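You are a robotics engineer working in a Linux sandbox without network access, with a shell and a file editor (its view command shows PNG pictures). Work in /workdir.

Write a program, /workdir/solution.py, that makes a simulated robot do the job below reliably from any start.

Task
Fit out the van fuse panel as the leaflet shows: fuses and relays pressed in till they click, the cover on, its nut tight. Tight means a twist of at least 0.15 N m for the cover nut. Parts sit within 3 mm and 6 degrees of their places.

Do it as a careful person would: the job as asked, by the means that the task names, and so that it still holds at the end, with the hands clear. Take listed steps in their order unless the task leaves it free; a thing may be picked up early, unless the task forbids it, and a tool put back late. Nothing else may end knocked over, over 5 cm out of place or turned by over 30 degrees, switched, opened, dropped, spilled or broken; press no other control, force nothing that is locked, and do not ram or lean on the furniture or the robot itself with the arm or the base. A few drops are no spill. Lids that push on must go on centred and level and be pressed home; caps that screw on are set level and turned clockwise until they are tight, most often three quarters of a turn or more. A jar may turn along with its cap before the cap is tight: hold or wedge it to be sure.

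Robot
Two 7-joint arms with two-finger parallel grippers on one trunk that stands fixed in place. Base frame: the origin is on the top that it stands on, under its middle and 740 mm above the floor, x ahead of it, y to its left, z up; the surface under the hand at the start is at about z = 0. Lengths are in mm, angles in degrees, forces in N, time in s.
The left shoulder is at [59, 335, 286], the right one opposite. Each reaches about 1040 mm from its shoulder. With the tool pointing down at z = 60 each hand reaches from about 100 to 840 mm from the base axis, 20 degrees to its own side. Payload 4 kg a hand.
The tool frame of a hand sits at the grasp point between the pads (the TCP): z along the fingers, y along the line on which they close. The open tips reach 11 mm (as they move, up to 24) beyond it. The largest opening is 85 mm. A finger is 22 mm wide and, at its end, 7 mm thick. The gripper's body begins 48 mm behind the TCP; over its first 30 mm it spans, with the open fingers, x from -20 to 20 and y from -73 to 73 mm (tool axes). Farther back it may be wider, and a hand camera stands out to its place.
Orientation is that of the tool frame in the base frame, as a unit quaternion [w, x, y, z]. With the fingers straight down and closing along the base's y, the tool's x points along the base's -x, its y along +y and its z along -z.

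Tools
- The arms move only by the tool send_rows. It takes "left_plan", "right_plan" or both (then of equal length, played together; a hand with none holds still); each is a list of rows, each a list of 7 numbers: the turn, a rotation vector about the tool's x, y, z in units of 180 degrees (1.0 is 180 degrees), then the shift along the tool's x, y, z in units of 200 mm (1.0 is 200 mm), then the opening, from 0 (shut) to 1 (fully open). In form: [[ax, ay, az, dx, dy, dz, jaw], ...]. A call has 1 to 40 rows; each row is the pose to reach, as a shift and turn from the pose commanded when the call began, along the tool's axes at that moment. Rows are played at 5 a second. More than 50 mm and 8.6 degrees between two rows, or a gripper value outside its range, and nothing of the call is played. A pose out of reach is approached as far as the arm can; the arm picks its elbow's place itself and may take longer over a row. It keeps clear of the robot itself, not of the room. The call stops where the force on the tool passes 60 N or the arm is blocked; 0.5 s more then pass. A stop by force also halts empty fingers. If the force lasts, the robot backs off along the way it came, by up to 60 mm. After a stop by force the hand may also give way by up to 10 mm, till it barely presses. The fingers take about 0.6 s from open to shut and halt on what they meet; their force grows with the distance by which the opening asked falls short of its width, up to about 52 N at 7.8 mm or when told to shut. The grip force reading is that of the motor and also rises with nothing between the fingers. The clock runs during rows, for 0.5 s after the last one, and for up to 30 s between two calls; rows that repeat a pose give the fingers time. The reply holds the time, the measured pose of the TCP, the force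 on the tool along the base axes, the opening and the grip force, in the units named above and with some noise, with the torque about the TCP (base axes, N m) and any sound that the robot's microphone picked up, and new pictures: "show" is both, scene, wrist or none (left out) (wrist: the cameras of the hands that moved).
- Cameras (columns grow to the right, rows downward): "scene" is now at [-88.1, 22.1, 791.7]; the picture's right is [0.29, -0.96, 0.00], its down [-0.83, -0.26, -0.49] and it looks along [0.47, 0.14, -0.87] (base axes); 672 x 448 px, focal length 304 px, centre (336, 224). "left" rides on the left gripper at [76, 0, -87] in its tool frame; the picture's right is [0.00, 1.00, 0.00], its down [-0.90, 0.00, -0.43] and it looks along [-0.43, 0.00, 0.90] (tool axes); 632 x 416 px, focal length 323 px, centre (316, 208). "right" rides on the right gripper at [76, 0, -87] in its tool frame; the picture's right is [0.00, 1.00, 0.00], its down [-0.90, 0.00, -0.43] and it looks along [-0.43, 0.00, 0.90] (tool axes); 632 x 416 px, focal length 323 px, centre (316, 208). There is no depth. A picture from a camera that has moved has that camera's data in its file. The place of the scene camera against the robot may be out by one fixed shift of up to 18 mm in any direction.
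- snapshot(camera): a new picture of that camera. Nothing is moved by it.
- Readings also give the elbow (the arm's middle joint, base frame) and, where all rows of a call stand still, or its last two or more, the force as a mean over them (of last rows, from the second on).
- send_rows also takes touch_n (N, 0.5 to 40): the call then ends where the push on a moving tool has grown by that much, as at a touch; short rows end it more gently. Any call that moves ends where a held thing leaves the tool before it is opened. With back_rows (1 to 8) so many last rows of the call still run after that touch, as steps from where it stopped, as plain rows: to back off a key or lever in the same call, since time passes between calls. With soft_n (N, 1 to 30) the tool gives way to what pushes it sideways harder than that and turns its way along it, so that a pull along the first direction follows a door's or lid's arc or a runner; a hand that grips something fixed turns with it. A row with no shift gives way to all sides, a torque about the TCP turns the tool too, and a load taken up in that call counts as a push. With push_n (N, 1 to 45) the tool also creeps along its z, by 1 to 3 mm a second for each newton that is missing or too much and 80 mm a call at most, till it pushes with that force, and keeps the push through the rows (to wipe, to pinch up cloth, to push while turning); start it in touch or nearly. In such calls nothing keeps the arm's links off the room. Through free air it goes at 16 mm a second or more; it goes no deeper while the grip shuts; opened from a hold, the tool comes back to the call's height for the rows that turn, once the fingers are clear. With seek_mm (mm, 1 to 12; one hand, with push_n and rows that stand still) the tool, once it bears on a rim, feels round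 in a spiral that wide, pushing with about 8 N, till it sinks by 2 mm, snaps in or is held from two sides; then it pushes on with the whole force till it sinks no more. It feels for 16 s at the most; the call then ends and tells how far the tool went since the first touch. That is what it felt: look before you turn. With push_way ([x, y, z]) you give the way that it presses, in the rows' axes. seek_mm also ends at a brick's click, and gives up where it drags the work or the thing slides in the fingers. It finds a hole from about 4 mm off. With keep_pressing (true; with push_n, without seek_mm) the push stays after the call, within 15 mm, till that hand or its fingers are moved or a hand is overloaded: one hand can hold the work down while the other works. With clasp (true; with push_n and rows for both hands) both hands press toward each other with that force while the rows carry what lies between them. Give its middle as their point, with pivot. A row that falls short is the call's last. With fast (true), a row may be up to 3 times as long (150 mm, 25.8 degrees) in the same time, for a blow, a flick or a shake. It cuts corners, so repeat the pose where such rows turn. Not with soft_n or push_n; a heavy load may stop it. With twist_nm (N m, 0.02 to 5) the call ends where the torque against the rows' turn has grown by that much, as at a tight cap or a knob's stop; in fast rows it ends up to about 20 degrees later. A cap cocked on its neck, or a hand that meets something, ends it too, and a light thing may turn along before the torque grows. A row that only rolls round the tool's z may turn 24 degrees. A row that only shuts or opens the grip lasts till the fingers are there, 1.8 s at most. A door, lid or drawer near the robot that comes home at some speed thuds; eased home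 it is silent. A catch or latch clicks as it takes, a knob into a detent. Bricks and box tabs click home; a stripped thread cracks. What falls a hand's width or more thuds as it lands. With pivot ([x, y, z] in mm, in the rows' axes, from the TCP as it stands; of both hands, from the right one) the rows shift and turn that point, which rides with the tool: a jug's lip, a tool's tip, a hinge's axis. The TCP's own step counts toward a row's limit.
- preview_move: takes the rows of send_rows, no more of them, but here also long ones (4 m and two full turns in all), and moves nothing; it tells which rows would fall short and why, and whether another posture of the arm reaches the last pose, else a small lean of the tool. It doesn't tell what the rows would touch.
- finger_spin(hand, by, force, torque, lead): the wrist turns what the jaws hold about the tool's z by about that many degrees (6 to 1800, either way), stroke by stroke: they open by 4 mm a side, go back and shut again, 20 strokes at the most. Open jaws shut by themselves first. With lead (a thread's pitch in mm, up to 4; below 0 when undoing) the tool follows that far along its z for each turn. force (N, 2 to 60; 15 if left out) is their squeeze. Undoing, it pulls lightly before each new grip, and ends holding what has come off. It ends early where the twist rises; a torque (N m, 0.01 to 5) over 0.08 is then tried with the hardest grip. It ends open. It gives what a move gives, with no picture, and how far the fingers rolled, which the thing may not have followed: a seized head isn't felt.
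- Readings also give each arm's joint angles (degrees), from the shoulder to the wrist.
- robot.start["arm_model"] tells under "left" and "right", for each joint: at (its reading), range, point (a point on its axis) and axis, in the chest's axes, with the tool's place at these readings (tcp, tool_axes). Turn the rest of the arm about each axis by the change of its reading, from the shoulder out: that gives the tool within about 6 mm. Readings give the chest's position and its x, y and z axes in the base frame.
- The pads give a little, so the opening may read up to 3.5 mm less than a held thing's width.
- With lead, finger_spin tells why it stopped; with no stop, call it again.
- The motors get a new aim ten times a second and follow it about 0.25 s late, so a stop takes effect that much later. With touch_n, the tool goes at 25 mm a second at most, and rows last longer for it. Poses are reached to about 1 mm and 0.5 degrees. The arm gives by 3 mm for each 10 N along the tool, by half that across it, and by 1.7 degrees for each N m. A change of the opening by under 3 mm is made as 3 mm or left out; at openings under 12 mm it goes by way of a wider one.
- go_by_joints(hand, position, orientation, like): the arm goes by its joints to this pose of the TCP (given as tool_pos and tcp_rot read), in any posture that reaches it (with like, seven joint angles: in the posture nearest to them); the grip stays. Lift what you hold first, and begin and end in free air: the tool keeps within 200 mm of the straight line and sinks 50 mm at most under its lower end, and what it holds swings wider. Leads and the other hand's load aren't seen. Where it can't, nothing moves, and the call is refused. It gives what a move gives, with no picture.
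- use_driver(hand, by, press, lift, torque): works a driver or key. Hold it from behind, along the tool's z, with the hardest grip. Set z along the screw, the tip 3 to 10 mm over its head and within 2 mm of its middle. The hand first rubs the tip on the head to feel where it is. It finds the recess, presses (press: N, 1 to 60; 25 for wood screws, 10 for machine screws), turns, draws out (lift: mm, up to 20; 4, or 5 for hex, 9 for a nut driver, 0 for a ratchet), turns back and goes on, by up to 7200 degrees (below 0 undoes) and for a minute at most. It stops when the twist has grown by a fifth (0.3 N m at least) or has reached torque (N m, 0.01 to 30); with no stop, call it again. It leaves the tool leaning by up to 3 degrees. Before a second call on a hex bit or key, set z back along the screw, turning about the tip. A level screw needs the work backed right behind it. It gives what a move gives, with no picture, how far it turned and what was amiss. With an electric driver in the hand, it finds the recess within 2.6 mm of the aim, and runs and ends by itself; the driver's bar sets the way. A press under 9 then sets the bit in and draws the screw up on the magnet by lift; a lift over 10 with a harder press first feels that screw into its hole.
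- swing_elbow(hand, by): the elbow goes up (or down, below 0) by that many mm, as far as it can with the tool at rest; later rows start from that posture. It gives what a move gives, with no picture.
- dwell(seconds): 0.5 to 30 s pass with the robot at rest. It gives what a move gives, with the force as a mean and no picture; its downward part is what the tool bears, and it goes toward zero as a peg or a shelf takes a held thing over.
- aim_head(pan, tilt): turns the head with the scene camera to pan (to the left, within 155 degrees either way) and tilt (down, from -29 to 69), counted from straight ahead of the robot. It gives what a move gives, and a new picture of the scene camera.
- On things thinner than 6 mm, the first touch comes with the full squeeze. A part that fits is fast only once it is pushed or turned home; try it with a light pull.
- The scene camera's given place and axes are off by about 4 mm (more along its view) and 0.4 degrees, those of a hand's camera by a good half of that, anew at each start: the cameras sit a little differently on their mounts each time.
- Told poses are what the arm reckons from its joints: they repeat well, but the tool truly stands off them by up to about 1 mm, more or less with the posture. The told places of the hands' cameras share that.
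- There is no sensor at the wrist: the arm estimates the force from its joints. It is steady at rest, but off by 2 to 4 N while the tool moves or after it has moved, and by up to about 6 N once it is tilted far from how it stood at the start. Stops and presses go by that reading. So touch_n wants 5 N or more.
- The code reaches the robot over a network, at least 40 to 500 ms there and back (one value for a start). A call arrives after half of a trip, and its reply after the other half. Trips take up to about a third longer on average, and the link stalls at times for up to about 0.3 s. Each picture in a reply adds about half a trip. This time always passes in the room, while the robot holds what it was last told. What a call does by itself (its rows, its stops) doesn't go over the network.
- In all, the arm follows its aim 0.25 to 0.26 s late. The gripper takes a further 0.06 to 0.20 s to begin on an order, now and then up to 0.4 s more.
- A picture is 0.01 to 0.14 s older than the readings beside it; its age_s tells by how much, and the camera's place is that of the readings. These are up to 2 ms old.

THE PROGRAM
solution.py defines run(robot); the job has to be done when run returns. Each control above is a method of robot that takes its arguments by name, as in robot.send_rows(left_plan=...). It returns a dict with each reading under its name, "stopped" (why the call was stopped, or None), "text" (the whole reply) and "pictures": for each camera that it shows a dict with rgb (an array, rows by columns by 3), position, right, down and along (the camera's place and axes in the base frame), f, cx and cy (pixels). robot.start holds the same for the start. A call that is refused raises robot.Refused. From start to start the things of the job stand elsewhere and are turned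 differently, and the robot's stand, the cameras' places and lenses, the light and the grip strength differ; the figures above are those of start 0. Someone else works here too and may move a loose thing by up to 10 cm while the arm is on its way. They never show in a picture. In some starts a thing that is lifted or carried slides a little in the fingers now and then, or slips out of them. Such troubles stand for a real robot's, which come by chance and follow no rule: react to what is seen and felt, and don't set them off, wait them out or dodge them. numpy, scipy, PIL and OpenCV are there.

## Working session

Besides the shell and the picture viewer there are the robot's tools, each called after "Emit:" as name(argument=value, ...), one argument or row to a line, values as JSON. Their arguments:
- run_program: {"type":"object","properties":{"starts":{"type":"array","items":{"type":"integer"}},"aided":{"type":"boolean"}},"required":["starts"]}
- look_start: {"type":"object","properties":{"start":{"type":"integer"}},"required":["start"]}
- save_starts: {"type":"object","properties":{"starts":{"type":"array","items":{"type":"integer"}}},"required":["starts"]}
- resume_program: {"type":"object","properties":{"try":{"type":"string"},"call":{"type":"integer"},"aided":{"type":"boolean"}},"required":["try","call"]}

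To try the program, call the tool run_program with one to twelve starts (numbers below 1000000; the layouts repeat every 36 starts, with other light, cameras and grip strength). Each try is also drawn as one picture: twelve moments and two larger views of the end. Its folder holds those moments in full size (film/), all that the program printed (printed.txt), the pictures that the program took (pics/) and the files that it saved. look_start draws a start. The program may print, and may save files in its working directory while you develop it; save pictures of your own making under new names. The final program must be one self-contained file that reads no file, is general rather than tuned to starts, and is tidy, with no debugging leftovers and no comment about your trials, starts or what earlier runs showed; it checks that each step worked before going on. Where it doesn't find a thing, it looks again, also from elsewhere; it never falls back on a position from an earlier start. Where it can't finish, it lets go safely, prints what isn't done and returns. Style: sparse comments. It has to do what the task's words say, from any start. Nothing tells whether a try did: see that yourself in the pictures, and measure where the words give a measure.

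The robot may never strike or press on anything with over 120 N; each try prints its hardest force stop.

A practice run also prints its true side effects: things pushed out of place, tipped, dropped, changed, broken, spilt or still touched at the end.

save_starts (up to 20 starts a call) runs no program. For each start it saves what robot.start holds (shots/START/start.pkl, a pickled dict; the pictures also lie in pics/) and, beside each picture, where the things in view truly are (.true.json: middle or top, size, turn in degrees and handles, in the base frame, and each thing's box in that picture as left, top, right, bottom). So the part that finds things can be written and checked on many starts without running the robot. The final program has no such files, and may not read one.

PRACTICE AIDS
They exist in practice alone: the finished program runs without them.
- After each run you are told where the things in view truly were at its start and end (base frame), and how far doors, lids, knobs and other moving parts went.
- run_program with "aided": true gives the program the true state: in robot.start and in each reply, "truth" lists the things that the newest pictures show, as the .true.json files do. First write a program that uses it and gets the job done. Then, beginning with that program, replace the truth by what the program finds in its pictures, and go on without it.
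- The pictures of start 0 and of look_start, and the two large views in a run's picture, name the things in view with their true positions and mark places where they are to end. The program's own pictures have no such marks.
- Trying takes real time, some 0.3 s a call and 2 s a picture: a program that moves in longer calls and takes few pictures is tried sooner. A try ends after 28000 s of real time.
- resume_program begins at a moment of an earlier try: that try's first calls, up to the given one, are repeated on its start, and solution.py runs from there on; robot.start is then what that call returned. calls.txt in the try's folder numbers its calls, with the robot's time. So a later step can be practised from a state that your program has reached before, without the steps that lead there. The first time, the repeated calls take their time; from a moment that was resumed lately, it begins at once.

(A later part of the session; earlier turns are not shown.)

```bash
cd /workdir/dev; cat src/30_models.py src/40_room.py src/50_drive.py
```

```text
class Model:
    """A kind of thing: the boxes that it fills, its look, and the ways in which it can rest (which axis is up)."""

    def __init__(self, boxes, coat, outline=None, rests=(Z,), turns=range(0, 180, 10)):
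        self.boxes, self.body, self.coat, self.outline = boxes, boxes[0], coat, outline
        self.corners = np.vstack([box.corners() for box in boxes])
        low, high = self.corners.min(0), self.corners.max(0)
        half = (high - low) / 2
        count = int(np.ceil(half[0] / half[1]))
        self.balls = np.array([(*((low + high) / 2 + x * X), norm(half / (count, 1, 1)))
                               for x in half[0] * (np.arange(1, 2 * count) / count - 1)])
        self.rests = [[turn(Z, yaw) @ frame((0, 0, 0), up, np.roll(up, -1)).R.T for yaw in turns] for up in rests]


def plug_model(thick, wide, tall, bevel, pin_rows, pin_span, pin_length, pin_paint, marks=()):
    """A fuse or relay, from its body's middle: z runs from the pins to the head, x across the pins' flat side."""
    half = np.array([thick, wide, tall]) / 2
    body = Box(-half, half)
    pins = [Box((x - 0.4, s * pin_span[0], -half[2] - pin_length), (x + 0.4, s * pin_span[1], -half[2]))
            for x in pin_rows for s in (-1, 1)]
    spots = list(body.spots("own", 5.5)) + [spot for pin in pins for spot in pin.spots(pin_paint, 4, (X, -X))]
    rounded = Box(bevel - half, half - bevel)
    edges = list(rounded.edges()) + [e for pin in pins for e in pin.edges() if norm(e[1] - e[0]) > 2 and e[0][2] < -half[2]]
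    edges += [edge for x in marks for edge in rectangle(x - 0.8, x + 0.8, -10, 10, half[2] + 0.1)]
    reach = pin_rows[-1] + 0.4, pin_span[1], -half[2]
    boxes = [body, Box((-reach[0], -reach[1], reach[2] - pin_length), reach)]
    return Model(boxes, Coat(spots, body, 1.6), Outline(edges, [rounded] + pins, 1.5), (X, Y, -Z, Z), range(0, 360, 15))


# The panel's frame: on the table under the stud, x away from the terminals, y away from the label.
BOARD_TOP, LEDGE, POCKET_FLOOR, BLOCK_TOP, STUD_TOP = 12.0, 26.0, 30.0, 34.0, 78.0
FUSE_SLOTS, RELAY_SLOTS = (-72, -48, -24, 24, 48, 72), (-112, 112)


def panel_model():
    board, skirt = Box((-190, -70, 0), (170, 60, BOARD_TOP)), Box((-141.8, -29.7, BOARD_TOP), (141.8, 29.7, LEDGE))
    block = Box((-136.4, -24.5, LEDGE), (136.4, 24.5, BLOCK_TOP))
    stud, terminals = Box((-3, -3, BLOCK_TOP), (3, 3, STUD_TOP)), Box((-178, -25, BOARD_TOP), (-142, 25, 32))
    edges = rectangle(-136.4, 136.4, -24.5, 24.5, BLOCK_TOP) + list(skirt.edges())
    edges += rectangle(-189.8, 169.8, -69.8, 59.8, BOARD_TOP - 0.6) + rectangle(-135.2, 135.2, -62.2, -33.9, BOARD_TOP)
    for x in FUSE_SLOTS:
        edges += rectangle(x - 5.1, x + 5.1, -15, 15, BLOCK_TOP)
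    for x in RELAY_SLOTS:
        edges += rectangle(x - 14.65, x + 14.65, -14.65, 14.65, BLOCK_TOP)
        for slit in (x - 8, x + 8):
            edges += rectangle(slit - 1.3, slit + 1.3, -11.2, 11.2, POCKET_FLOOR)
    rims = [Box((-136.4, s * 15, LEDGE), (136.4, s * 24.5, BLOCK_TOP)) for s in (-1, 1)]
    solids = [Box((-136.4, -24.5, LEDGE), (136.4, 24.5, POCKET_FLOOR)), skirt, stud, terminals] + rims
    faces = [("dark", -136, 136, -24, 24, BLOCK_TOP), ("light", -135, 135, -62, -34, BOARD_TOP),
             ("tan", -142, 142, 30, 60, BOARD_TOP), ("tan", 142, 170, -70, 60, BOARD_TOP),
             ("tan", -190, -142, -70, -25, BOARD_TOP), ("tan", -190, -142, 25, 60, BOARD_TOP)]
    spots = [spot for paint, x0, x1, y0, y1, z in faces for spot in Box((x0, y0, 0), (x1, y1, z)).spots(paint, 20, (Z,))]
    coat = Coat(spots, Box((-138, -26, 0), (138, 26, BLOCK_TOP)), 5)
    return Model([board, skirt, block, stud, terminals], coat, Outline(edges, solids, 3), turns=range(0, 360, 10))


def slab_model(length, width, height, paint, side_paint, edges=None):
    box = Box((-length / 2, -width / 2, 0), (length / 2, width / 2, height))
    verge = [Box((-length / 2, s * (width / 2 + 3), 0), (length / 2, s * (width / 2 + 18), 0)) for s in (-1, 1)]
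    verge += [Box((s * (length / 2 + 3), -width / 2, 0), (s * (length / 2 + 18), width / 2, 0)) for s in (-1, 1)]
    spots = [*box.spots(paint, 17, (Z,)), *box.spots(side_paint, 17, (X, Y, -X, -Y))]
    spots += [spot for strip in verge for spot in strip.spots("not " + paint, 24, (Z,))]
    return Model([box], Coat(spots, box, 5), Outline(edges or list(box.edges()), [box], 4))


def nut_model():
    """A knurled disc with a collar under it."""
    spots, edges = [], []
    for s, face, bore in ((1, 7, 3), (-1, -3, 3.7)):
        edges += [(a, b, s * Z, side) for a, b, _, side in circle(12.15, face - 0.3 * s)]
        edges += [(a, b, s * Z, s * Z) for a, b, _, _ in circle(bore, 7 * s, 10)]
        spots += [(a, s * Z, 25, "own") for a, *_ in circle(10, face, 12) + circle(5.6, 7 * s, 6)]
        spots += [(a, unit(a * (1, 1, 0)), 24, "own") for a, *_ in circle(12.2, 2 + 2.5 * s, 16)]
        spots += [(7 * s * Z, s * Z, 60, "not yellow")]
    edges += [(a, b, -Z, -Z) for a, b, _, _ in circle(7.3, -6.5, 20)]
    slices = [Box((-a, -b, -3), (a, b, 7)) for a, b in ((12.2, 3), (10.6, 7), (7, 10.6), (3, 12.2))]
    model = Model(slices + [Box((-6, -6, -7), (6, 6, 0))], Coat(spots, None, 1.4), Outline(edges, [], 1.5), (Z, X, -Z),
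                  range(0, 360, 30))
    model.body = Box((-12.2, -12.2, -7), (12.2, 12.2, 7))
    return model


def leaflet_model():
    """A sheet that leans back on a prop; x runs along its foot, and it faces -y."""
    half, foot, ridge, top = 210, 96, 38, 265
    up = np.array([0, foot + ridge, top])
    normal = unit(np.cross(X, up))

    def patches(xs, shares, area, paint):
        return [(x * X - foot * Y + share * up, normal, area, paint) for x, share in grid(xs, shares)]

    xs, shares = np.linspace(-190, 190, 10), np.linspace(0.06, 0.94, 7)
    spots = patches(xs, shares, 1800, "paper") + patches((-228, 228), shares, 3000, "not paper")
    spots += patches(xs, [1.06], 3000, "not paper") + [((x, -foot - 16, 0), Z, 3000, "not paper") for x in xs]
    steps = [Box((-half, -foot + (foot + ridge) * h, top * h), (half, foot - (foot - ridge) * h, top * (h + 0.1)))
             for h in np.arange(10) / 10]
    return Model(steps, Coat(spots, None, 10), turns=range(0, 360, 10))


PANEL, NUT, LEAFLET = panel_model(), nut_model(), leaflet_model()
FUSE = plug_model(8.9, 29.1, 21.3, 0.45, (0,), (4.45, 12.5), 12.7, "grey")
RELAY = plug_model(28, 28, 25, 0.2, (-8, 8), (3.9, 10.3), 11, "yellow", (-8, 8))
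COVER = slab_model(280, 56, 36, "clear", "clear",
                   rectangle(-140, 140, -28, 28, 36) + [(a, b, Z, Z) for a, b, _, _ in circle(3.6, 36, 16)] * 3)
FUSE_HOLDER, RELAY_HOLDER = (slab_model(length, 50, 16, "light", "grey") for length in (250, 110))
SPARE_FUSE, LABEL = Box((-5, -15, 16), (5, 15, 38)), Box((-135, -62, BOARD_TOP - 1), (135, -34, BOARD_TOP))
FUSE_HOLDER.boxes.append(SPARE_FUSE)

# The hand, in its tool frame.
DOWN = np.diag([-1.0, 1, -1])
MOUNT = Pose((75.65, 0, -86.9), np.column_stack([Y, turn(Y, -25.45) @ -X, turn(Y, -25.45) @ Z]))
FULL_OPEN = 85.2
GIVE = 0.3  # mm per N along the tool


def tip_reach(opening):
    return -32.6 + np.sqrt(57.15 ** 2 - (opening / 2 - 5.8) ** 2)


def hand_boxes(opening):
    half, tip = opening / 2, tip_reach(opening)
    boxes = []
    for s in (-1, 1):
        boxes += [Box((-11, s * half, tip - 37.5), (11, s * (half + 7.5), tip)),
                  Box((-11, s * half, tip - 37.5), (11, s * (half + 13.5), tip - 5.5)),
                  Box((-19.5, s * half, tip - 54), (19.5, s * (half + 19), tip - 37)),
                  Box((-14, s * half, tip - 56), (14, s * (half + 33), tip - 41)),
                  Box((-19.5, s * half / 3, tip - 72), (19.5, s * min(half + 45, 75), tip - 54))]
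    return boxes + [Box((-20, -64 - half / 4, -92), (20, 64 + half / 4, -48)), Box((-57, -19, -132), (-30, 19, -80)),
                    Box((-39, -39, -150), (39, 39, -86))]


WRIST_BALLS = np.array([(0, 0, -110, 44), (0, 0, -150, 43), (0, 0, -195, 42), (0, 0, -240, 42), (-42, 0, -105, 33),
                        (80, 0, -97, 23), (52, 0, -113, 14), (52, -30, -157, 22), (52, 0, -157, 22), (52, 30, -157, 22)], float)


def hand_balls(opening):
    half, tip = opening / 2, tip_reach(opening)
    balls = [(0, 0, -72, 38)]
    for s in (-1, 1):
        balls += [(0, s * (half + 5), tip - 8, 13), (0, s * (half + 7), tip - 26, 15), (0, s * (half + 16), tip - 49, 22),
                  (0, s * (44 + half / 4), -68, 26)]
    return np.vstack([WRIST_BALLS, balls])


@functools.cache
def hand_skin(opening):
    return np.vstack([box.skin(5 if box.middle[2] > -20 else 9) for box in hand_boxes(opening)])


# Joint, share of the way to the next joint, and radius of the balls that fill an arm.
ARM_BALLS = [(0, 0.2, 50), (0, 0.6, 52), (1, 0, 64), (1, 0.3, 54), (1, 0.6, 48), (2, 0, 48), (2, 0.35, 48),
             (2, 0.7, 54), (3, 0, 63), (3, 0.3, 52), (3, 0.55, 44), (3, 0.8, 42), (4, 0, 42), (4, 0.5, 46), (5, 0, 52)]
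FIXED_END, ARM_END = 3, len(ARM_BALLS)
WRIST_END = ARM_END + len(WRIST_BALLS)
BUMP = 40  # the radius reckoned for an unseen thing that an arm has met


class Failed(Exception):
    """A step didn't work out; it may be tried again."""


class Stuck(Exception):
    """The job can't go on."""


class Thing:
    """`sharp` is the pixels per mm of the picture that its pose comes from, `fit` how well it matched there.

    It is `sure` if the latest picture showed it well, and `studied` if it was measured from several sides.
    """

    def __init__(self, name, model, pose, sharp=0.0, fit=0.0):
        self.name, self.model, self.pose, self.sharp, self.fit = name, model, pose, sharp, fit
        self.sure = self.studied = self.fitted = False

    def blocks(self):
        return [(self.pose * Pose(box.middle), box.half, 0) for box in self.model.boxes]

    def screen(self, grow):
        return self.pose, self.model.boxes, grow


def rod(a, b, radius):
    a, b = np.array(a, float), np.array(b, float)
    return frame((a + b) / 2, b - a, Y), np.array([0, 0, norm(b - a) / 2]), radius


TRUNK = [rod((0, 0, 0), (0, 0, 35), 48), rod((-3, 0, 100), (-160, 0, 755), 24), rod((-150, 0, 790), (-105, 0, 795), 70),
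         (Pose((-33, 0, 88)), np.array([105, 28, 13]), 1)]


def hand_blocks(pose, opening):
    return [(pose * Pose(box.middle), box.half, 0) for box in hand_boxes(opening)] \
        + [(pose * Pose(ball[:3]), np.zeros(3), ball[3]) for ball in WRIST_BALLS]


class Room:
    """Rounded boxes that the arms must keep off, and the table; `back` is a frame on its back edge, y pointing out."""

    def __init__(self, blocks, back=None, feet=None):
        self.back, self.feet = back, feet
        self.p, self.R = np.array([b[0].p for b in blocks]), np.array([b[0].R for b in blocks])
        self.half, self.round = np.array([b[1] for b in blocks], float), np.array([b[2] for b in blocks], float)
        self.extent = np.einsum("bij,bj->bi", np.abs(self.R), self.half) + self.round[:, None]

    def gap(self, points, horizon=100):
        """Distance from each point to the nearest box, up to the horizon."""
        spots = points.reshape(-1, 3)
        gap = np.full(len(spots), float(horizon))
        x, y, z = np.ascontiguousarray(spots.T)
        for p, R, half, radius, extent in zip(self.p, self.R, self.half, self.round, self.extent + horizon):
            near = np.flatnonzero((z < p[2] + extent[2]) & (np.abs(x - p[0]) < extent[0]) & (np.abs(y - p[1]) < extent[1]))
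            if len(near):
                out = np.abs((spots[near] - p) @ R) - half
                gap[near] = np.minimum(gap[near], norm(np.maximum(out, 0)) + np.minimum(out.max(1), 0) - radius)
        return gap.reshape(points.shape[:-1])

    def clearance(self, balls):
        """For each posture's balls, their distance from the boxes, the table and the arm's own lower links."""
        moving = balls[:, FIXED_END:]
        gap = (np.minimum(self.gap(moving[..., :3]), moving[..., 2]) - moving[..., 3]).min(1)
        return np.minimum(gap, ball_gap(balls[:, ARM_END - 1:], balls[:, :6]))

    def leeway(self, balls):
        """How far each ball keeps from the strip along the back edge, into which plants or the like may hang."""
        if self.back is None:
            return np.full(balls.shape[:-1], -1.0)
        reach = norm(balls[..., None, :2] - self.feet).min(-1)
        strip = np.clip(np.minimum(1.3 * reach - 50, balls[..., 2]), 25, 175)
        return -self.back.inv(balls[..., :3])[..., 1] - balls[..., 3] - strip


def ball_gap(a, b):
    """Least distance between two sets of balls (x, y, z, radius), for each set along the leading axes."""
    square = (a[..., :3] ** 2).sum(-1)[..., None] + (b[..., :3] ** 2).sum(-1)[..., None, :] \
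        - 2 * a[..., :3] @ np.swapaxes(b[..., :3], -1, -2)
    return (np.sqrt(np.maximum(square, 0)) - a[..., None, 3] - b[..., None, :, 3]).min((-1, -2))


class Arm:
    """`aim` is the pose commanded, `trail` the waypoints so far; `grip` is the `held` thing's pose in the tool's frame.

    Each of the `bumps` holds, for each ball, a place that it had better keep away from.
    """

    def __init__(self, start, name):
        self.name, self.chain, self.lens = name, Chain(start, name), Lens()
        points = self.chain.points
        self.ball_links = [k for k, _, _ in ARM_BALLS]
        self.ball_homes = np.array([(*(points[k] + s * (points[k + 1] - points[k])), r) for k, s, r in ARM_BALLS])
        self.foot = rod(points[0] * (1, 1, 0), points[0], 53)
        self.held, self.grip, self.trail, self.bumps = None, None, [], np.zeros((0, WRIST_END, 3))
        self.read(start)
        self.aim, self.jaw = self.pose, min(self.width, FULL_OPEN)

    def read(self, reply):
        w, *v = reply[self.name + "_tcp_rot"]
        self.pose = Pose(reply[self.name + "_tool_pos"], Rotation.from_quat([*v, w]).as_matrix())
        self.q, self.width = np.array(reply[self.name + "_joint angles"], float), reply[self.name + "_width"]
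        self.force = np.array(reply[self.name + "_wrist_force"], float)
        if self.held:
            self.held.pose = self.pose * self.grip

    def balls(self, Q, opening=None, load=None):
        """The arm's balls, from the shoulder out, then the hand's and those of what it carries."""
        R, t = self.chain.links(np.atleast_2d(Q))
        hand = hand_balls(self.width if opening is None else opening)
        if load is not None:
            hand = np.vstack([hand, load])
        homes = np.vstack([self.ball_homes[:, :3], self.chain.home(hand[:, :3])])
        links = self.ball_links + [6] * len(hand)
        centres = np.einsum("nkij,kj->nki", R[:, links], homes) + t[:, links]
        radii = np.broadcast_to(np.r_[self.ball_homes[:, 3], hand[:, 3]][:, None], (*centres.shape[:2], 1))
        return np.concatenate([centres, radii], 2)

    def holds(self):
        width = span(self.held.model, self.grip)
        return max(self.jaw + 1.5, width - 5) < self.width < width + 3

    def load(self):
        return None if self.held is None else placed(self.held.model.balls, self.grip)


def bent(Q):
    """From 0 for a stretched arm, which would hit hard, to 1 for one with a well bent elbow."""
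    return np.clip((Q[:, 3] - 25) / 20, 0, 1)


def span(model, grip):
    return np.ptp(grip(model.corners)[:, 1])


def placed(balls, pose):
    return np.column_stack([pose(balls[:, :3]), balls[:, 3]])


def find_path(arm, goal, gaps, rng, tries=300):
    """Joint waypoints to the goal along which none of the gaps(Q) is below zero, or below what it is at the ends."""
    chain, start, trail = arm.chain, arm.q, arm.trail[-8:]
    ends = np.array([start, goal])
    end_gaps = gaps(ends)

    def free(a, b):
        Q = np.linspace(a, b, int(np.abs(a - b)[:4].sum() / 2 + np.abs(a - b)[4:].sum() / 6) + 2)
        eased = end_gaps - 1 + 0.5 * np.abs(Q[:, None] - ends).max(2, keepdims=True)
        return Q, (gaps(Q) >= np.minimum(0, eased.min(1))).all(1)

    def grow(tree, parents, target):
        nearest = int(norm((np.array(tree) - target) * (1, 1, 1, 1, 0.5, 0.5, 0.2)).argmin())
        Q, good = free(tree[nearest], target)
        count = len(Q) if good.all() else int(good.argmin()) - 2
        if count < 3 and not good.all():
            return None
        tree.append(Q[count - 1])
        parents.append(nearest)
        return good.all()

    def branch(tree, parents):
        index, nodes = len(tree) - 1, []
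        while index is not None:
            nodes.append(tree[index])
            index = parents[index]
        return nodes

    if free(start, goal)[1].all():
        return [start, goal]
    sides, path = [([start], [None]), ([goal], [None])], None
    for k in range(tries):
        one, other = sides[k % 2], sides[1 - k % 2]
        target = start + rng.random() * (goal - start) + rng.normal(size=7) * (12 + 70 * k / tries)
        target = np.clip(target, chain.limits[:, 0] + 5, chain.limits[:, 1] - 5)
        if trail and k > 20 and one is sides[0]:
            target = trail.pop()
        if grow(*one, target) is not None and grow(*other, one[0][-1]):
            path = branch(*sides[0])[::-1] + branch(*sides[1])[1:]
            break
    for _ in range(40 if path else 0):
        (i, s), (j, t) = [divmod(v, 1) for v in np.sort(rng.random(2)) * (len(path) - 1)]
        i, j = int(i), int(j)
        a, b = path[i] + s * (path[i + 1] - path[i]), path[j] + t * (path[j + 1] - path[j])
        if j > i and free(a, b)[1].all():
            path = path[:i + 1] + [a, b] + path[j + 1:]
    kept = [0]
    while path and kept[-1] < len(path) - 1:
        i = kept[-1]
        kept.append(next((j for j in range(len(path) - 1, i + 1, -1) if free(path[i], path[j])[1].all()), i + 1))
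    return path and [path[i] for i in kept]


class Driver:
    """The robot's calls, with a record of where the arms are, what stands round them and what was heard."""

    def __init__(self, robot):
        self.robot, self.rng = robot, np.random.default_rng(0)
        self.arms = [Arm(robot.start, name) for name in HANDS]
        self.free, self.head = self.arms, Lens()
        self.things, self.walls, self.back, self.snapped = [], [], None, False

    def other(self, arm):
        return self.arms[1 - self.arms.index(arm)]

    def room(self, without=None):
        skipped = [without] + [arm.held for arm in self.arms]
        blocks = [block for thing in self.things if thing not in skipped for block in thing.blocks()]
        feet = [arm.foot for arm in self.arms]
        blocks += [(Pose(ball[:3]), np.zeros(3), ball[3]) for arm in self.arms if arm not in self.free for ball in arm.balls(arm.q)[0]]
        return Room(TRUNK + feet + self.walls + blocks, self.back, [foot[0].p[:2] for foot in feet])

    def call(self, control, **arguments):
        try:
            reply = getattr(self.robot, control)(**arguments)
        except self.robot.Refused as refusal:
            raise Failed(f"{control} was refused: {refusal}") from None
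        if "left_tool_pos" in reply:
            for arm in self.arms:
                arm.read(reply)
        self.snapped |= bool(re.search("heard:.*(snap|click)", reply["text"]))
        return reply

    def view(self, picture, arm=None):
        view, grow = View(picture, arm.lens if arm else self.head), 2 if arm else 12
        view.arm = arm
        posts = TRUNK[:2] + TRUNK[3:] + [a.foot for a in self.arms]
        view.screens = [(pose, [Box(-half, half)], radius) for pose, half, radius in posts]
        view.screens += [(a.pose, hand_boxes(a.width), grow) for a in self.arms if a is not arm]
        view.balls = np.vstack([a.balls(a.q)[0, :ARM_END if a is arm else WRIST_END] for a in self.arms]) + (0, 0, 0, grow)
        if arm:
            view.tool = Pose(arm.pose.p, view.told.R @ MOUNT.R.T)
            view.told = view.tool * MOUNT
            view.screens.append((view.tool, hand_boxes(arm.width)[:10], 1))
        view.mask()
        return view

    def look(self, arm=None):
        camera = arm.name if arm else "scene"
        return self.view(self.call("snapshot", camera=camera)["pictures"][camera], arm)

    def look_round(self, pan):
        return self.view(self.call("aim_head", pan=pan, tilt=60)["pictures"]["scene"])

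    def move(self, arm, *poses, jaw=None, step=25, hold=1, **options):
        """Go straight through the poses; the jaw takes its new opening from the first row on."""
        if jaw is not None:
            arm.jaw = float(np.clip(jaw, 0, FULL_OPEN))
        origin, way = arm.aim, []
        poses = [origin, *(poses or [origin])]
        step = max(step, sum(a.apart(b)[0] for a, b in itertools.pairwise(poses)) / 25)
        for a, b in itertools.pairwise(poses):
            far, angle = a.apart(b)
            change = np.r_[b.p - a.p, Pose(R=b.R @ a.R.T).rotvec]
            count = int(max(1, np.ceil(far / step), np.ceil(angle / 6)))
            way += [a.nudged(change * k / count) for k in range(1, count + 1)]
        local = [origin.inv * pose for pose in way + way[-1:] * hold]
        rows = [[*(pose.rotvec / np.pi).tolist(), *(pose.p / 200).tolist(), arm.jaw / FULL_OPEN] for pose in local]
        reply = self.call("send_rows", **{arm.name + "_plan": rows}, **options)
        far, angle = arm.pose.apart(way[-1])
        if reply["stopped"]:
            arm.aim = arm.pose
        elif "push_n" in options:
            arm.aim = arm.pose.back(GIVE * arm.force @ arm.pose.R[:, 2])
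        else:
            arm.aim = arm.pose if (far > 1.8 or angle > 2) and norm(arm.force) < 6 else way[-1]
        return reply

    def push(self, arm, newtons, *poses, **options):
        """Press straight down."""
        self.move(arm, *poses, push_n=newtons, push_way=(-Z @ arm.aim.R).tolist(), **options)

    def swing(self, arm, q, target=None):
        """Go by the joints to a posture, in legs that keep near the straight line; tells whether nothing was in the way."""
        legs = [q]
        while legs:
            leg = legs[-1]
            p = arm.chain.tools(np.linspace(arm.q, leg, 15))[0]
            line = p[-1] - p[0]
            stray = norm(p - p[0] - np.clip((p - p[0]) @ line / max(line @ line, 1), 0, 1)[:, None] * line).max()
            pose = target if target is not None and len(legs) == 1 else arm.chain.tool(leg)
            x, y, z, w = Rotation.from_matrix(pose.R).as_quat().tolist()
            try:
                if stray > 120 or p[:, 2].min() < min(p[0, 2], p[-1, 2]) - 25:
                    raise Failed("the way is crooked")
                reply = self.call("go_by_joints", hand=arm.name, position=pose.p.tolist(), orientation=[w, x, y, z],
                                  like=leg.tolist())
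            except Failed:
                if np.abs(leg - arm.q).max() < 10:
                    raise
                legs.append((arm.q + leg) / 2)
                continue
            arm.aim = arm.pose if reply["stopped"] or arm.pose.apart(pose)[0] > 5 else pose
            if "left the tool" in (reply["stopped"] or ""):
                raise Failed(f"something fell from the {arm.name} hand")
            if arm.aim is not pose or "leant" in reply["text"]:
                return False
            if norm(np.diff(arm.balls([arm.q, legs.pop()]), axis=0)).max() > 50:
                raise Failed(f"the {arm.name} arm took another posture")
        return True

    def route(self, arm, q, margin=20, dip=None):
        """Waypoints to a posture; with `dip` they may go that much deeper than their ends into the strip at the back."""
        room, load, other = self.room(), arm.load(), self.other(arm)
        other = other.balls(other.q, load=other.load())[0]
        depth = 0 if dip is None else dip - room.leeway(arm.balls([arm.q, q], load=load)).min(initial=0)

        def gaps(Q):
            balls = arm.balls(Q, load=load)
            gap = np.minimum(room.clearance(balls), ball_gap(balls[:, FIXED_END:], other)) - margin
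            bump = norm(balls[:, None, :WRIST_END, :3] - arm.bumps).min((1, 2), initial=1e3) - BUMP
            upright = norm(balls[:, ARM_END - 1, :2] - arm.foot[0].p[:2]) - 100  # a wrist over the shoulder is singular
            return np.column_stack([gap, bump, upright + depth, room.leeway(balls).min(1) + depth * bent(Q)])

        return find_path(arm, q, gaps, self.rng)

    def follow(self, arm, path, target=None):
        """Go along the waypoints, step by step where something may hang in the way; after a bump, back off and note it."""
        room, stops = self.room(), [arm.q]
        for a, b in itertools.pairwise(path):
            Q = np.linspace(a, b, int(3 * np.abs(a - b).sum()) + 2)
            balls = arm.balls(Q)
            steps = np.cumsum((norm(np.diff(balls, axis=0)) * (room.leeway(balls[1:]) < 0)).max(1)) // 9
            stops += [*Q[1:-1][np.diff(steps) > 0], b]
        arm.trail += path[:-1]
        for k in range(1, len(stops)):
            if not self.swing(arm, stops[k], target if k == len(stops) - 1 else None):
                before, aimed, touching = arm.balls([stops[k - 1], stops[k], arm.q])[:, :WRIST_END]
                ahead = unit(-arm.force if norm(arm.force) > 6 else (aimed - before)[:, :3])
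                suspect = (room.leeway(touching) < 0) & (norm(aimed - before) > 2)
                arm.bumps = np.r_[arm.bumps, [np.where(suspect[:, None], touching[:, :3] + BUMP * ahead, np.inf)]]
                for q in stops[:k][:-5:-1]:
                    self.swing(arm, q)
                raise Failed(f"something is in the {arm.name} arm's way")
```

```bash
cd /workdir/dev; cat src/60_scene.py
```

```text
SMALL = {"relay": (RELAY, "grey"), "red fuse": (FUSE, "red"), "orange fuse": (FUSE, "orange"), "blue fuse": (FUSE, "blue"),
         "green fuse": (FUSE, "green"), "yellow fuse": (FUSE, "yellow"), "nut": (NUT, "yellow")}
# Model, and the paint and height at which its middle shows.
LARGE = {"panel": (PANEL, "dark", BLOCK_TOP), "leaflet": (LEAFLET, "paper", 190), "fuse holder": (FUSE_HOLDER, "light", 16),
         "relay holder": (RELAY_HOLDER, "light", 16), "cover": (COVER, "clear", 36)}
CELL = 20
CELLS = grid(np.arange(-500, 1101, CELL), np.arange(-1100, 1101, CELL), [0.0])
CELL_ROWS = len(np.unique(CELLS[:, 0]))
QUARTER_TURNS = Rotation.create_group("O").as_matrix()


def on_flat(mm, degrees):
    return freedoms((X, Y), (Z,), mm, degrees)


def any_way(mm, degrees):
    return freedoms((X, Y, Z), (X, Y, Z), mm, degrees)


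def find_table(views):
    """Points on the table top, from the sight lines that come down steeply."""
    votes = sum(sample(view.paint("table", 1), view.project(CELLS)) * view.sees(CELLS) * (unit(view.pose.p - CELLS)[:, 2] > 0.5)
                for view in views)
    patches, count = ndimage.label(ndimage.binary_opening(votes.reshape(CELL_ROWS, -1) > 0.5, np.ones((3, 3))))
    large = np.flatnonzero(np.bincount(patches.ravel())[1:] > 40) + 1
    return CELLS[np.isin(patches.ravel(), large), :2]


def find_large(views, name, cells):
    model, paint, height = LARGE[name]
    spots = cells + height * Z
    shown = sum(sample(view.paint(paint, 1), view.project(spots)) * view.sees(spots) for view in views) > 0.1
    if not shown.any():
        return None
    seeds = cells[shown][::1 + shown.sum() // 160]
    if model is LEAFLET:
        coarse = cells[~(cells % (2 * CELL)).any(1)]
        seeds = coarse[norm(coarse[:, None] - seeds).min(1) < 150]
    turns = np.array(model.rests[0])
    p, R = np.repeat(seeds, len(turns), 0), np.tile(turns, (len(seeds), 1, 1))
    views = [view for view in views if view.sees(spots[shown]).any()]
    votes = sum(view.agreement(model.coat, None, p, R)[0] for view in views)
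    fits = []
    for _ in range(4):
        best = votes.argmax()
        fits.append(climb(views, model.coat, None, Pose(p[best], R[best]), on_flat(25, 6)))
        votes[(norm(p - p[best]) < 60) & (R[:, :, 0] @ R[best, :, 0] > 0.7)] = -np.inf
    pose, votes, area = climb(views, model.coat, None, max(fits, key=lambda fit: fit[1])[0], on_flat(8, 2))
    shown = np.any([view.sees(pose(model.coat.points[model.coat.own])) for view in views], 0).mean()
    thing = Thing(name, model, pose, max(view.clarity(model, pose) for view in views), (shown > 0.5) * votes / max(area, 1))
    if model not in (PANEL, LEAFLET):
        trim(views, thing)
    return thing


def trim(views, thing):
    """Put a slab onto its edges in the close pictures, first its sides and then its ends, if they show well."""
    outline, views = thing.model.outline, [view for view in views if view.clarity(thing.model, thing.pose) > 0.3]
    if views:
        pose = snap(views, outline, thing.pose, on_flat(2, 0.7))[0]
        shifts = np.outer(np.arange(-60, 60, 0.7), pose.R[:, 0])
        scores = np.mean([view.trace(outline, pose, shifts) for view in views], 0) - 0.002 * norm(shifts)
        pose, share = snap(views, outline, pose.shifted(shifts[scores.argmax()]), on_flat(1, 0.5))
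        if share > 0.6:
            thing.pose, thing.sure = pose, True


def find_resting(view, name, uv):
    """The best pose for a small part that shows at uv and rests on the table, and its merit."""
    model, colour = SMALL[name]
    starts = []
    for turns, odds in zip(model.rests, (1, 0.8, 0.8, 0.8) if view.scale(view.on_plane(uv, 0)) > 0.6 else (1,)):
        heights = model.corners @ turns[0][2]
        z = -heights.min()
        spots = [view.on_plane(uv, z + rise) * (1, 1, 0) + z * Z for rise in (0, heights.max())]
        p, R = np.repeat(spots, len(turns), 0), np.tile(turns, (2, 1, 1))
        votes = view.agreement(model.coat, colour, p, R)[0]
        for _ in range(2 if odds == 1 else 1):
            best = votes.argmax()
            starts.append((votes[best], odds, Pose(p[best], R[best])))
            votes[np.einsum("nij,ij->n", R, R[best]) > 2.3] = -np.inf
    least, fits = 0.7 * max(start[0] for start in starts), []
    for votes, odds, pose in starts:
        if votes >= least or odds == 1:
            pose, votes, area = climb([view], model.coat, colour, pose, on_flat(3, 9), 6)
            share = 0.6
            if view.scale(pose.p) > 0.7:
                pose, share = snap([view], model.outline, pose, on_flat(1.5, 4))
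            thing = Thing(name, model, pose, view.clarity(model, pose), share * (votes > 0.3 * area))
            thing.sure = thing.sharp > 0.6 and share > 0.66
            fits.append((thing, votes * odds * (0.3 + share)))
    return max(fits, key=lambda fit: fit[1])


def find_lying(views, name, point, likely=()):
    """The pose, however it is turned, in which a small part near the point explains the pictures best."""
    model, colour = SMALL[name]

    def refine(pose):
        pose, share = snap(views, model.outline, pose, any_way(1.5, 4), slack=0.6)
        votes, area = np.sum([view.agreement(model.coat, colour, pose.p[None], pose.R[None]) for view in views], 0)[:, 0]
        return votes * (0.1 + share), pose, share * (votes > 0.3 * area)

    spots = grid(*[np.arange(-40, 41, 4)] * 2, np.arange(4, 70, 4)) + point * (1, 1, 0)
    shown = np.mean([sample(view.paint(colour, 4 * view.scale(point)), view.project(spots)) for view in views], 0)
    seeds = spots[np.argsort(0.006 * norm(spots - point) - shown)[:60]]
    p, R = np.tile(seeds, (50, 1)), Rotation.random(3000, random_state=0).as_matrix()
    fits = [refine(pose) for pose in likely]
    for _ in range(2):
        votes = sum(view.agreement(model.coat, colour, p, R)[0] for view in views)
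        for _ in range(7):
            best = votes.argmax()
            fits.append(refine(climb(views, model.coat, colour, Pose(p[best], R[best]), any_way(3, 9))[0]))
            votes[np.einsum("nij,ij->n", R, R[best]) > 2.5] = -np.inf
        _, pose, share = max(fits, key=lambda fit: fit[0])
        p, R = np.tile(pose.p, (24, 1)), pose.R @ QUARTER_TURNS
    pose = lay_down(views, model, pose)
    return Thing(name, model, pose, max(view.clarity(model, pose) for view in views), share)


def lay_down(views, model, pose):
    """The pose at rest on the table, if the given one comes near to that."""
    ups = [sign * turns[0][2] for turns in model.rests for sign in (1, -1)] + [unit(pose.R[2] * (1, 1, 0))] * (model is NUT)
    up = max(ups, key=lambda up: up @ pose.R[2])
    height = 12.2 if model is NUT and abs(up[2]) < 0.5 else -(model.corners @ up).min()
    resting = Pose((*pose.p[:2], height), Rotation.align_vectors([Z], [pose.R @ up])[0].as_matrix() @ pose.R)
    if np.less(resting.apart(pose), (4.5, 20 if model is NUT else 8)).all():
        return snap(views, model.outline, resting, on_flat(1.5, 4), slack=0.6)[0]
    return pose


def find_held(view, model, grip):
    """The grip by which a thing lies in the hand: the one reckoned, unless the picture shows that it slid or swung."""
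    reckoned, closing, fits = view.tool * grip, view.tool.R[:, 1], []
    shifts = np.outer(np.linspace(-10, 10, 51), unit(np.cross(closing, reckoned.p - view.pose.p)))
    view.open[:] = 1
    for angle in (0, *range(4, 41, 2), *range(-4, -41, -2)):
        pose = reckoned.nudged(np.r_[0, 0, 0, np.radians(angle) * closing])
        scores = view.trace(model.outline, pose, shifts) - 0.012 * norm(shifts) - 0.005 * abs(angle) - 0.06 * bool(angle)
        fits.append((scores.max(), pose.shifted(shifts[scores.argmax()])))
    score, pose = max(fits, key=lambda fit: fit[0])
    return view.tool.inv * pose if score > 0.45 and max(pose.apart(reckoned)) > 2.2 else grip


def blobs(view, paint, height):
    """Where patches of a paint, of about a small part's size, show: in the picture and at that height."""
    _, _, stats, middles = cv2.connectedComponentsWithStats(np.uint8(view.paint(paint) > 0))
    points = view.on_plane(middles, height)
    areas = stats[:, 4] / view.scale(points) ** 2
    good = (areas > (200 if paint == "light" else 110)) & (areas < 2600) & (stats[:, 4] > 9)
    return list(zip(middles[good], points[good]))


class Scene(Driver):
    """Finds the things and keeps track of them.

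    `seen` is how sharply each cell of the table has been seen. `guesses` are names and places where a part may lie
    oddly, `refuted` those where a close look showed none.
    """

    def __init__(self, robot):
        super().__init__(robot)
        self.table, self.cells, self.seen, self.guesses, self.refuted = None, None, None, [], []

    def named(self, name):
        """The things of that name that are not yet fitted, the surest first."""
        return sorted((t for t in self.things if t.name == name and not t.fitted), key=lambda t: -t.sharp * t.fit)

    @property
    def panel(self):
        return self.named("panel")[0]

    def loose(self, thing):
        return not thing.fitted and all(arm.held is not thing for arm in self.arms)

    def screens(self, names, grow):
        """What hides the table: the things of these names, and all that are held or fitted."""
        return [thing.screen(grow) for thing in self.things if thing.name in names or not self.loose(thing)]

    def plausible(self, name, point):
        return self.inset(point) > 0 and all(n != name or norm((p - point)[:2]) > 25 for n, p in self.refuted)

    def inset(self, points):
        """How far inside the table's edge the points are."""
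        inward = unit((np.roll(self.table, -1, 0) - self.table)[:, ::-1] * (-1, 1))
        return ((np.asarray(points)[..., None, :2] - self.table) * inward).sum(-1).min(-1)

    def lay_out(self, views, known=()):
        """Find the table, which also takes in the arms' feet and the known points."""
        for view in views:
            view.mask()
        feet = [arm.foot[0].p[:2] + 70 * BALL[:, :2] for arm in self.arms]
        self.table = cv2.convexHull(np.vstack([*feet, *known, find_table(views)]).astype(np.float32))[:, 0]
        self.cells = CELLS[self.inset(CELLS) > 0]
        self.seen = np.zeros(len(self.cells))

    def fence(self):
        """Mark the table's edge behind the panel and wall the table in, to keep the arms out of what is beyond."""
        panel = self.panel.pose
        corners = panel.inv(np.pad(self.table, ((0, 0), (0, 1))))
        self.back = panel * Pose(corners[:, 1].max() * Y)
        self.walls = [(panel * Pose(((corners @ way).max() + 100 + spare) * way), (1200, 1200, high) - 1100 * np.abs(way), 0)
                      for way, spare, high in ((X, 170, 420), (-X, 170, 420), (-Y, 170, 420), (Y, 130, 900))]
        # A hand that stands out there might be caught in something: it stays at rest.
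        self.free = [arm for arm in self.arms if self.back.inv(arm.pose.p)[1] < 50] or self.arms

    def chart(self, views, names, least=0.38):
        """Find these large things afresh."""
        for name in names:
            for view in views:
                view.mask(self.screens(list(LARGE)[:list(LARGE).index(name)], 6))
            found = find_large(views, name, self.cells)
            if not found or found.fit < least:
                continue
            if name == "cover" and not found.sure:
                known = [norm(cover.pose.p - found.pose.p) for cover in self.named(name)]
                if found.fit < 0.65 or min(known, default=0) > 150:
                    self.guesses.append((name, found.pose.p))
                    continue
            self.things = [thing for thing in self.things if thing.name != name] + [found]

    def calibrate(self, views):
        """Fit the panel and the cameras' mounts together to the panel's edges; tells whether that worked."""
        near, far = [view for view in views if view.arm], [view for view in views if not view.arm]
        if not near:
            return False
        for view in views:
            view.mask()
        panel = climb(near, PANEL.coat, None, self.panel.pose, on_flat(10, 2))[0]
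        panel = snap(near, PANEL.outline, panel, on_flat(4, 1), (8, 6, 4, 3))[0]
        self.head.shift += panel.p - climb(far, PANEL.coat, None, panel, freedoms((X, Y), (), 10, 0))[0].p
        lenses = [self.head] + [arm.lens for arm in self.arms]

        def place(x):
            steps = dict(zip(lenses, x[6:].reshape(3, 6)))
            return [(view.pose * Pose().nudged(steps[view.lens])).inv * panel.nudged(x[:6]) for view in views]

        spread = [3, 3, 0.03, 0.001, 0.001, 0.02, 6, 6, 10, 0.007, 0.007, 0.007] + [3, 3, 5, 0.006, 0.006, 0.006] * 2
        x, share = align([(PANEL.outline, view) for view in views], place, spread, (10, 8, 6, 4, 3, 2, 2))
        if share < 0.3:
            return False
        self.panel.pose = panel.nudged(x[:6])
        for lens, step in zip(lenses, x[6:].reshape(3, 6)):
            lens.fix = lens.fix * Pose().nudged(step)
        return True

    def notice(self, view):
        """Bring what is known up to date with a picture."""
        for thing in self.things:
            thing.sure = False
        self.notice_large(view)
        loose = [thing for thing in self.things if thing.name in SMALL and self.loose(thing)]
        self.things = [thing for thing in self.things if thing not in loose]
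        view.mask(self.screens(LARGE, 3))
        shown = view.sees(self.cells + 5 * Z)
        known = [thing for thing in loose if not self.gone(view, thing)]
        found = self.spot(view, self.screens(LARGE, 3) + [thing.screen(3) for thing in known if thing.studied])
        room = self.room()
        for thing in found:
            thing.sure &= room.gap(thing.pose(thing.model.corners)).min() > 8  # else it may lean on something
        kept = []
        for thing in sorted(found + known, key=lambda thing: -min(thing.sharp, 0.7) - thing.studied):
            if all(norm(thing.pose.p - k.pose.p) > 14 + 16 * (thing.name == k.name and (k in found) != (thing in found))
                   for k in kept):
                kept.append(thing)
        self.guess(view, kept)
        shown |= view.sees(self.cells + 20 * Z) & (room.gap(self.cells + 6 * Z) < 0)
        self.seen = np.maximum(self.seen, view.scale(self.cells) * shown)
        self.things += kept

    def notice_large(self, view):
        self.chart([view], [name for name in list(LARGE)[1:4] if not self.named(name)], 0.55)
        view.mask(self.screens(("panel", "leaflet"), 3))
        for holder in self.named("fuse holder") + self.named("relay holder"):
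            trim([view], holder)
        if all(self.loose(thing) for thing in self.things if thing.name == "cover"):
            view.mask(self.screens(list(LARGE)[:4], 3))
            for cover in self.named("cover"):
                top = cover.pose(COVER.coat.points[COVER.coat.own & (COVER.coat.normals[:, 2] > 0)])
                if view.scale(cover.pose.p) > 0.6 and (sample(view.paint("bare"), view.project(top)) > 0).mean() > 0.6:
                    self.things.remove(cover)
            self.chart([view], ["cover"], 0.55)

    @staticmethod
    def gone(view, thing):
        votes, area = view.agreement(thing.model.coat, SMALL[thing.name][1], thing.pose.p[None], thing.pose.R[None])
        return view.clarity(thing.model, thing.pose) >= min(0.9 * thing.sharp, 0.7) and votes < 0.1 * area

    def spot(self, view, screens):
        """The small parts that a picture shows on the table."""
        found = []
        view.mask(screens)
        for paint in ("light", "red", "orange", "blue", "green", "yellow"):
            names = [name for name, (_, colour) in SMALL.items() if colour == paint.replace("light", "grey")]
            for _ in range(2):
                things = [max((find_resting(view, name, uv) for name in names), key=lambda fit: fit[1])[0]
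                          for uv, point in blobs(view, paint, 10) if self.inset(point) > 0]
                things = [t for t in things if t.fit and t.sharp > 0.08 and (t.sure or self.plausible(t.name, t.pose.p))]
                if not things:
                    break
                found += things
                view.mask(screens + [thing.screen(1.5) for thing in found])
        return found

    def guess(self, view, known):
        """Note the patches of colour that nothing known accounts for."""
        screens = self.screens(("leaflet",), 4) + [thing.screen(4) for thing in known]
        screens += [(holder.pose, [SPARE_FUSE], 8) for holder in self.named("fuse holder")]
        view.mask(screens + [(self.panel.pose, [LABEL], 4)] + self.screens(list(LARGE)[2:], 4))
        self.guesses += [("relay", point) for _, point in blobs(view, "light", 25)]
        view.mask(screens)
        self.guesses += [(name, point) for name, (model, colour) in SMALL.items()
                         for _, point in blobs(view, "yellow" if model is RELAY else colour, 20)]

    def measure(self, views, name, point):
        """Fit a thing of that name near the point to several pictures; gives it in a list, if it is there."""
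        if name == "cover":
            self.chart(views, [name])
            return [cover for cover in self.named(name) if norm(cover.pose.p - point) < 150]
        for view in views:
            view.mask(self.screens((), 1))
        slots = {FUSE: FUSE_SLOTS, RELAY: RELAY_SLOTS}.get(SMALL[name][0], ())
        standing = [self.panel.pose * Pose(p) for p in grid(slots, [0], range(42, 55, 3))]
        thing = find_lying(views, name, point, [pose for pose in standing if norm((pose.p - point)[:2]) < 50])
        if thing.fit < 0.58 or self.inset(thing.pose.p) < 0:
            return []
        self.things = [thing] + [t for t in self.things if t.name not in SMALL or not self.loose(t)
                                 or norm(t.pose.p - thing.pose.p) > (25 if t.name == name else 10)]
        return [thing]

    def panel_in(self, view):
        """The panel's pose as this picture shows it."""
        view.mask([thing.screen(2) for thing in self.things if thing.name != "panel"])
        pose, share = snap([view], PANEL.outline, self.panel.pose, on_flat(1, 0.2))
        return pose if share > 0.3 else self.panel.pose
```

```bash
cd /workdir/dev; cat src/70_reach.py
```

```text
Stroke = collections.namedtuple("Stroke", "cost arm start end q_start q_end index")


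def cheapest(strokes):
    """Of strokes in the order of their costs, the first for each index."""
    return sorted({stroke.index: stroke for stroke in reversed(strokes)}.values(), key=lambda stroke: stroke.cost)


def hand_gap(room, pose, opening, back):
    """Clearance of the fingers and the palm while they go from the pose by the vector `back`."""
    points = pose(hand_skin(round(opening)))
    return min(room.gap(points + np.linspace(0, 1, 5)[:, None, None] * back, 10).min(), points[:, 2].min() + 1.5)


class Mover(Scene):
    """Chooses postures, keeps the arms out of each other's way and takes the cameras where they are needed."""

    def __init__(self, robot):
        super().__init__(robot)
        self.attempt, self.misses = (None, np.zeros(7)), []

    def strokes(self, arm, pairs, opening, load=None, without=None, dip=80):
        """The ways to make these straight moves, the cheapest first; `dip` is the depth allowed into the strip at the back."""
        Q, index = arm.chain.postures([start for start, _ in pairs]) if pairs and arm in self.free else ((), ())
        if not len(Q):
            return []
        room, shoulder = self.room(without), self.other(arm).ball_homes[:FIXED_END]
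        balls = arm.balls(Q, opening, load)
        gap, leeway = np.minimum(room.clearance(balls), ball_gap(balls, shoulder)), room.leeway(balls).min(1)
        Q, index, gap, leeway = (a[gap > 4] for a in (Q, index, gap, leeway))
        if not len(Q):
            return []
        p, R = np.array([end.p for _, end in pairs])[index], np.array([end.R for _, end in pairs])[index]
        ends, good = arm.chain.settle(Q, p, R, 4)
        balls = arm.balls(ends)[:, :WRIST_END]
        gap = np.minimum.reduce([gap + 10, room.clearance(balls), ball_gap(balls, shoulder)])
        leeway = np.minimum(leeway, room.leeway(balls).min(1))
        slack = np.minimum(arm.chain.slack(Q), arm.chain.slack(ends))
        good &= (gap > 5) & (np.abs(ends - Q).max(1) < 40) & (leeway + dip * bent(ends) >= 0)
        swing = np.abs(Q - arm.q) * (1, 1, 1, 1, 0.7, 0.7, 0.5)
        cost = 0.15 * swing.max(1) + 0.05 * swing.sum(1) + 3 * np.maximum(0, 15 - slack) + 1.5 * np.maximum(0, 30 - gap)
        cost += 30 * (Q[:, 1] < 0)  # with the shoulder turned over, the way to other postures is long
        cost += 3 * np.maximum(0, 14 - np.minimum(np.abs(Q[:, 5]), np.abs(ends[:, 5])))  # a straight wrist is singular
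        cost += (leeway < 0) * (30 - leeway)
        for missed, q in self.misses:
            cost += 50 * (missed is arm) * np.exp(-(norm(Q - q) / 40) ** 2)
        return [Stroke(cost[k], arm, *pairs[index[k]], Q[k], ends[k], index[k]) for k in np.argsort(cost) if good[k]]

    def goto(self, stroke, sight=()):
        """Take the arm to the stroke's start, the other arm first out of the way if need be."""
        arm, other = stroke.arm, self.other(stroke.arm)
        needed = np.vstack([*arm.balls([stroke.q_start, stroke.q_end], load=arm.load()), *sight])
        crowded = ball_gap(needed, other.balls(other.q, load=other.load())[0, FIXED_END:]) < 25
        self.attempt = arm, stroke.q_start
        path = not crowded and self.route(arm, stroke.q_start)
        if not path:
            self.park(other, np.vstack([needed, *arm.balls(np.linspace(arm.q, stroke.q_start, 6))]))
        self.travel(stroke, path)

    def travel(self, stroke, path=None):
        self.attempt = stroke.arm, stroke.q_start
        for margin, dip in ((20, None), (9, None), (9, 15), (9, 50)):
            path = path or self.route(stroke.arm, stroke.q_start, margin, dip)
        if not path:
            raise Failed(f"no way for the {stroke.arm.name} arm")
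        self.follow(stroke.arm, path, stroke.start)

    def park(self, arm, avoid):
        """Take an arm to a high place, if possible on its own side, well away from these balls."""
        if arm not in self.free:
            return
        places = grid((-150, 100, 300, 450, 600), (0, 150, 300, 450, 650), (260, 400), range(0, 360, 90))
        side = np.sign(arm.chain.points[0, 1])
        Q, index = arm.chain.postures([Pose((x, side * y, z), turn(Z, yaw) @ DOWN) for x, y, z, yaw in places], (-40, 0, 40))
        room, balls = self.room(), arm.balls(Q, load=arm.load())
        gap, leeway, apart = room.clearance(balls), room.leeway(balls).min(1), ball_gap(balls[:, FIXED_END:], avoid)
        cost = 0.1 * np.abs(Q - arm.q).sum(1) + 30 * (Q[:, 1] < 0) + 3 * np.maximum(0, 14 - np.abs(Q[:, 5]))
        cost += np.maximum(0, (50, 10, 90, 300) - np.c_[gap, leeway, apart, places[index, 1]]) @ (5, 3, 3, 0.15)
        for dip, k in itertools.product((None, 15, 50), np.argsort(cost)[:12:3]):
            path = gap[k] > 20 and leeway[k] > -30 and self.route(arm, Q[k], dip=dip)
            if path:
                return self.follow(arm, path)
        raise Failed(f"the {arm.name} arm can't get out of the way")

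    def look_at(self, point, distance, wanted, unlike=(), arms=None):
        """A hand's picture of the point, with as many as may be of the wanted points in it, unlike some earlier ones."""
        room, poses, costs, sights = self.room(), [], [], []
        leans = [np.eye(3)] + [turn(Y, a) for a in (-40, -18, 18, 36)] + [turn(X, a) for a in (-30, 30)]
        for yaw, lean in itertools.product(range(0, 360, 30), leans):
            R = turn(Z, yaw) @ DOWN @ lean @ MOUNT.R
            way = R @ unit((0, -0.18, 1))
            camera = Pose(point - distance * way, R)
            sight = point - np.arange(40, distance - 30, 15)[:, None] * way
            alike = max([way @ unit(point - view.pose.p) for view in unlike], default=0)
            if alike < 0.92 and all(R[:, 0] @ view.pose.R[:, 0] < 0.3 for view in unlike) and room.gap(sight).min() > 8:
                local = camera.inv(wanted)
                slopes = local[:, :2] / np.maximum(local[:, 2:], 1)
                shown = (np.abs(slopes[:, 0]) < 0.9) & (np.abs(slopes[:, 1] + 0.2) < 0.4) & (norm(local) < 1.5 * distance)
                poses.append(camera * MOUNT.inv)
                costs.append(60 * (1 + way[2]) - 60 * shown.mean())
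                sights.append(np.column_stack([sight, np.full(len(sight), 10)]))
        options = [stroke for arm in arms or self.arms for stroke in self.strokes(arm, list(zip(poses, poses)), arm.width, dip=0)]
        for stroke in sorted(options, key=lambda s: s.cost + costs[s.index]):
            if ball_gap(stroke.arm.balls(stroke.q_start)[0, :ARM_END], sights[stroke.index]) > 0:
                self.goto(stroke, [sights[stroke.index]])
                return self.look(stroke.arm)
        raise Failed("no hand can look there")

    def look_over(self, point, distances, wanted, earlier=(), arms=None):
        """Pictures of the point from several sides, as far as they can be had."""
        views = list(earlier)
        for distance in distances:
            try:
                views.append(self.look_at(point, distance, wanted, views, arms))
            except Failed:
                self.misses.append(self.attempt)
        return views

    def survey(self):
        """Find the table and the large things, calibrate the cameras on the panel, and note the parts in view."""
        pictures = self.robot.start["pictures"]
        views = [self.view(pictures["scene"])] + [self.view(pictures[arm.name], arm) for arm in self.arms]
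        for attempt in range(4):
            if attempt > 1:
                self.stand_aside()
            views += [self.look_round(pan) for pan in (-50, 50, 0) if attempt]
            self.lay_out(views)
            self.chart(views, LARGE)
            if not self.named("panel") or not (self.named("leaflet") or attempt):
                continue
            self.fence()
            for arm in self.free:
                views += self.look_over(self.panel.pose(BLOCK_TOP * Z), (270, 220, 220), self.panel.pose(PANEL.corners), (), [arm])
            views.append(self.look())
            if self.calibrate(views):
                self.lay_out(views)
                self.fence()
                self.chart(views, list(LARGE)[1:])
                for view in views:
                    self.notice(view)
                for cover in self.named("cover"):
                    self.study("cover", cover.pose.p)
                return
        raise Stuck("the panel isn't found")

    def stand_aside(self):
        for arm in self.arms:
            with contextlib.suppress(Failed):
                self.park(arm, np.array([(250, 0, 200, 250)]))

    def scan(self):
        """Take the arms aside and look over the whole table with the head."""
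        self.stand_aside()
        views = [self.look_round(pan) for pan in (-60, 60, 0)]
        self.lay_out(views, [self.table])
        for view in views:
            self.notice(view)

    def study(self, name, point):
        """Measure what lies at the point, from several sides if need be, or learn that it isn't a thing of that name."""
        def here(other, place):
            return other == name and norm((place - point)[:2]) < 35

        self.things = [thing for thing in self.things if thing.fitted or not here(thing.name, thing.pose.p)]
        self.guesses = [guess for guess in self.guesses if not here(*guess)]
        column = point * (1, 1, 0) + np.arange(6, 71, 2)[:, None] * Z
        gaps, distance = self.room().gap(column), 300 if name == "cover" else 190
        top = column[np.flatnonzero(np.r_[True, gaps[:-1] < 0])[-1]]
        views = self.look_over(top, [distance], [top])
        for view in views:
            self.notice(view)
        found = [thing for thing in self.named(name) if here(name, thing.pose.p)]
        doubtful = found or gaps[0] < 15 or any(here(*guess) for guess in self.guesses)
        if views and doubtful and not any(thing.sure for thing in found):
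            views = self.look_over(top, [distance] * 2, [top], views)
            self.things = [thing for thing in self.things if thing not in found]
            found = self.measure(views, name, top)
        for thing in found:
            thing.studied = True
        self.refuted.append((name, point))

    def find(self, name, near, number=1):
        """Make sure that a thing of that name is known, or better that number of them; the search begins near the point."""
        scans = []
        for count in range(120):
            guesses = [point for guessed, point in self.guesses if guessed == name and self.plausible(name, point)]
            if len(self.named(name)) >= number:
                return
            if guesses and (count % 2 if scans else count < 3):
                self.study(name, min(guesses, key=lambda point: norm(point - near)))
                continue
            if not scans or count > scans[-1] + 40:
                self.refuted = [] if scans else self.refuted
                scans.append(count)
                self.scan()
                continue
            want = np.maximum(0.65 - self.seen, 0) + 6 * np.maximum(0.25 - self.seen, 0)
            want *= (self.room().gap(self.cells + 70 * Z) > 0) / (1 + (norm(self.cells - near) / 350) ** 2)
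            best = (want ** 0.5 * (np.exp(-(cdist(self.cells, self.cells) / 90) ** 2) @ want)).argmax()
            around = norm(self.cells - self.cells[best])
            for view in self.look_over(self.cells[best], [320], self.cells[(around < 300) & (want >= 0.2 * want[best])]):
                self.notice(view)
            self.seen[around < 45] = 1
        if not self.named(name):
            raise Stuck(f"the {name} isn't found")

    def gauge(self, arm):
        """Check that the hand still holds its thing, and how; gives the picture."""
        view = self.look(arm)
        self.keep(arm)
        if arm.held.model is not COVER:
            arm.grip = find_held(view, arm.held.model, arm.grip)
            arm.held.pose = arm.pose * arm.grip
        return view

    @staticmethod
    def keep(arm):
        if not arm.holds():
            raise Failed(f"the {arm.held.name} has slipped")
```

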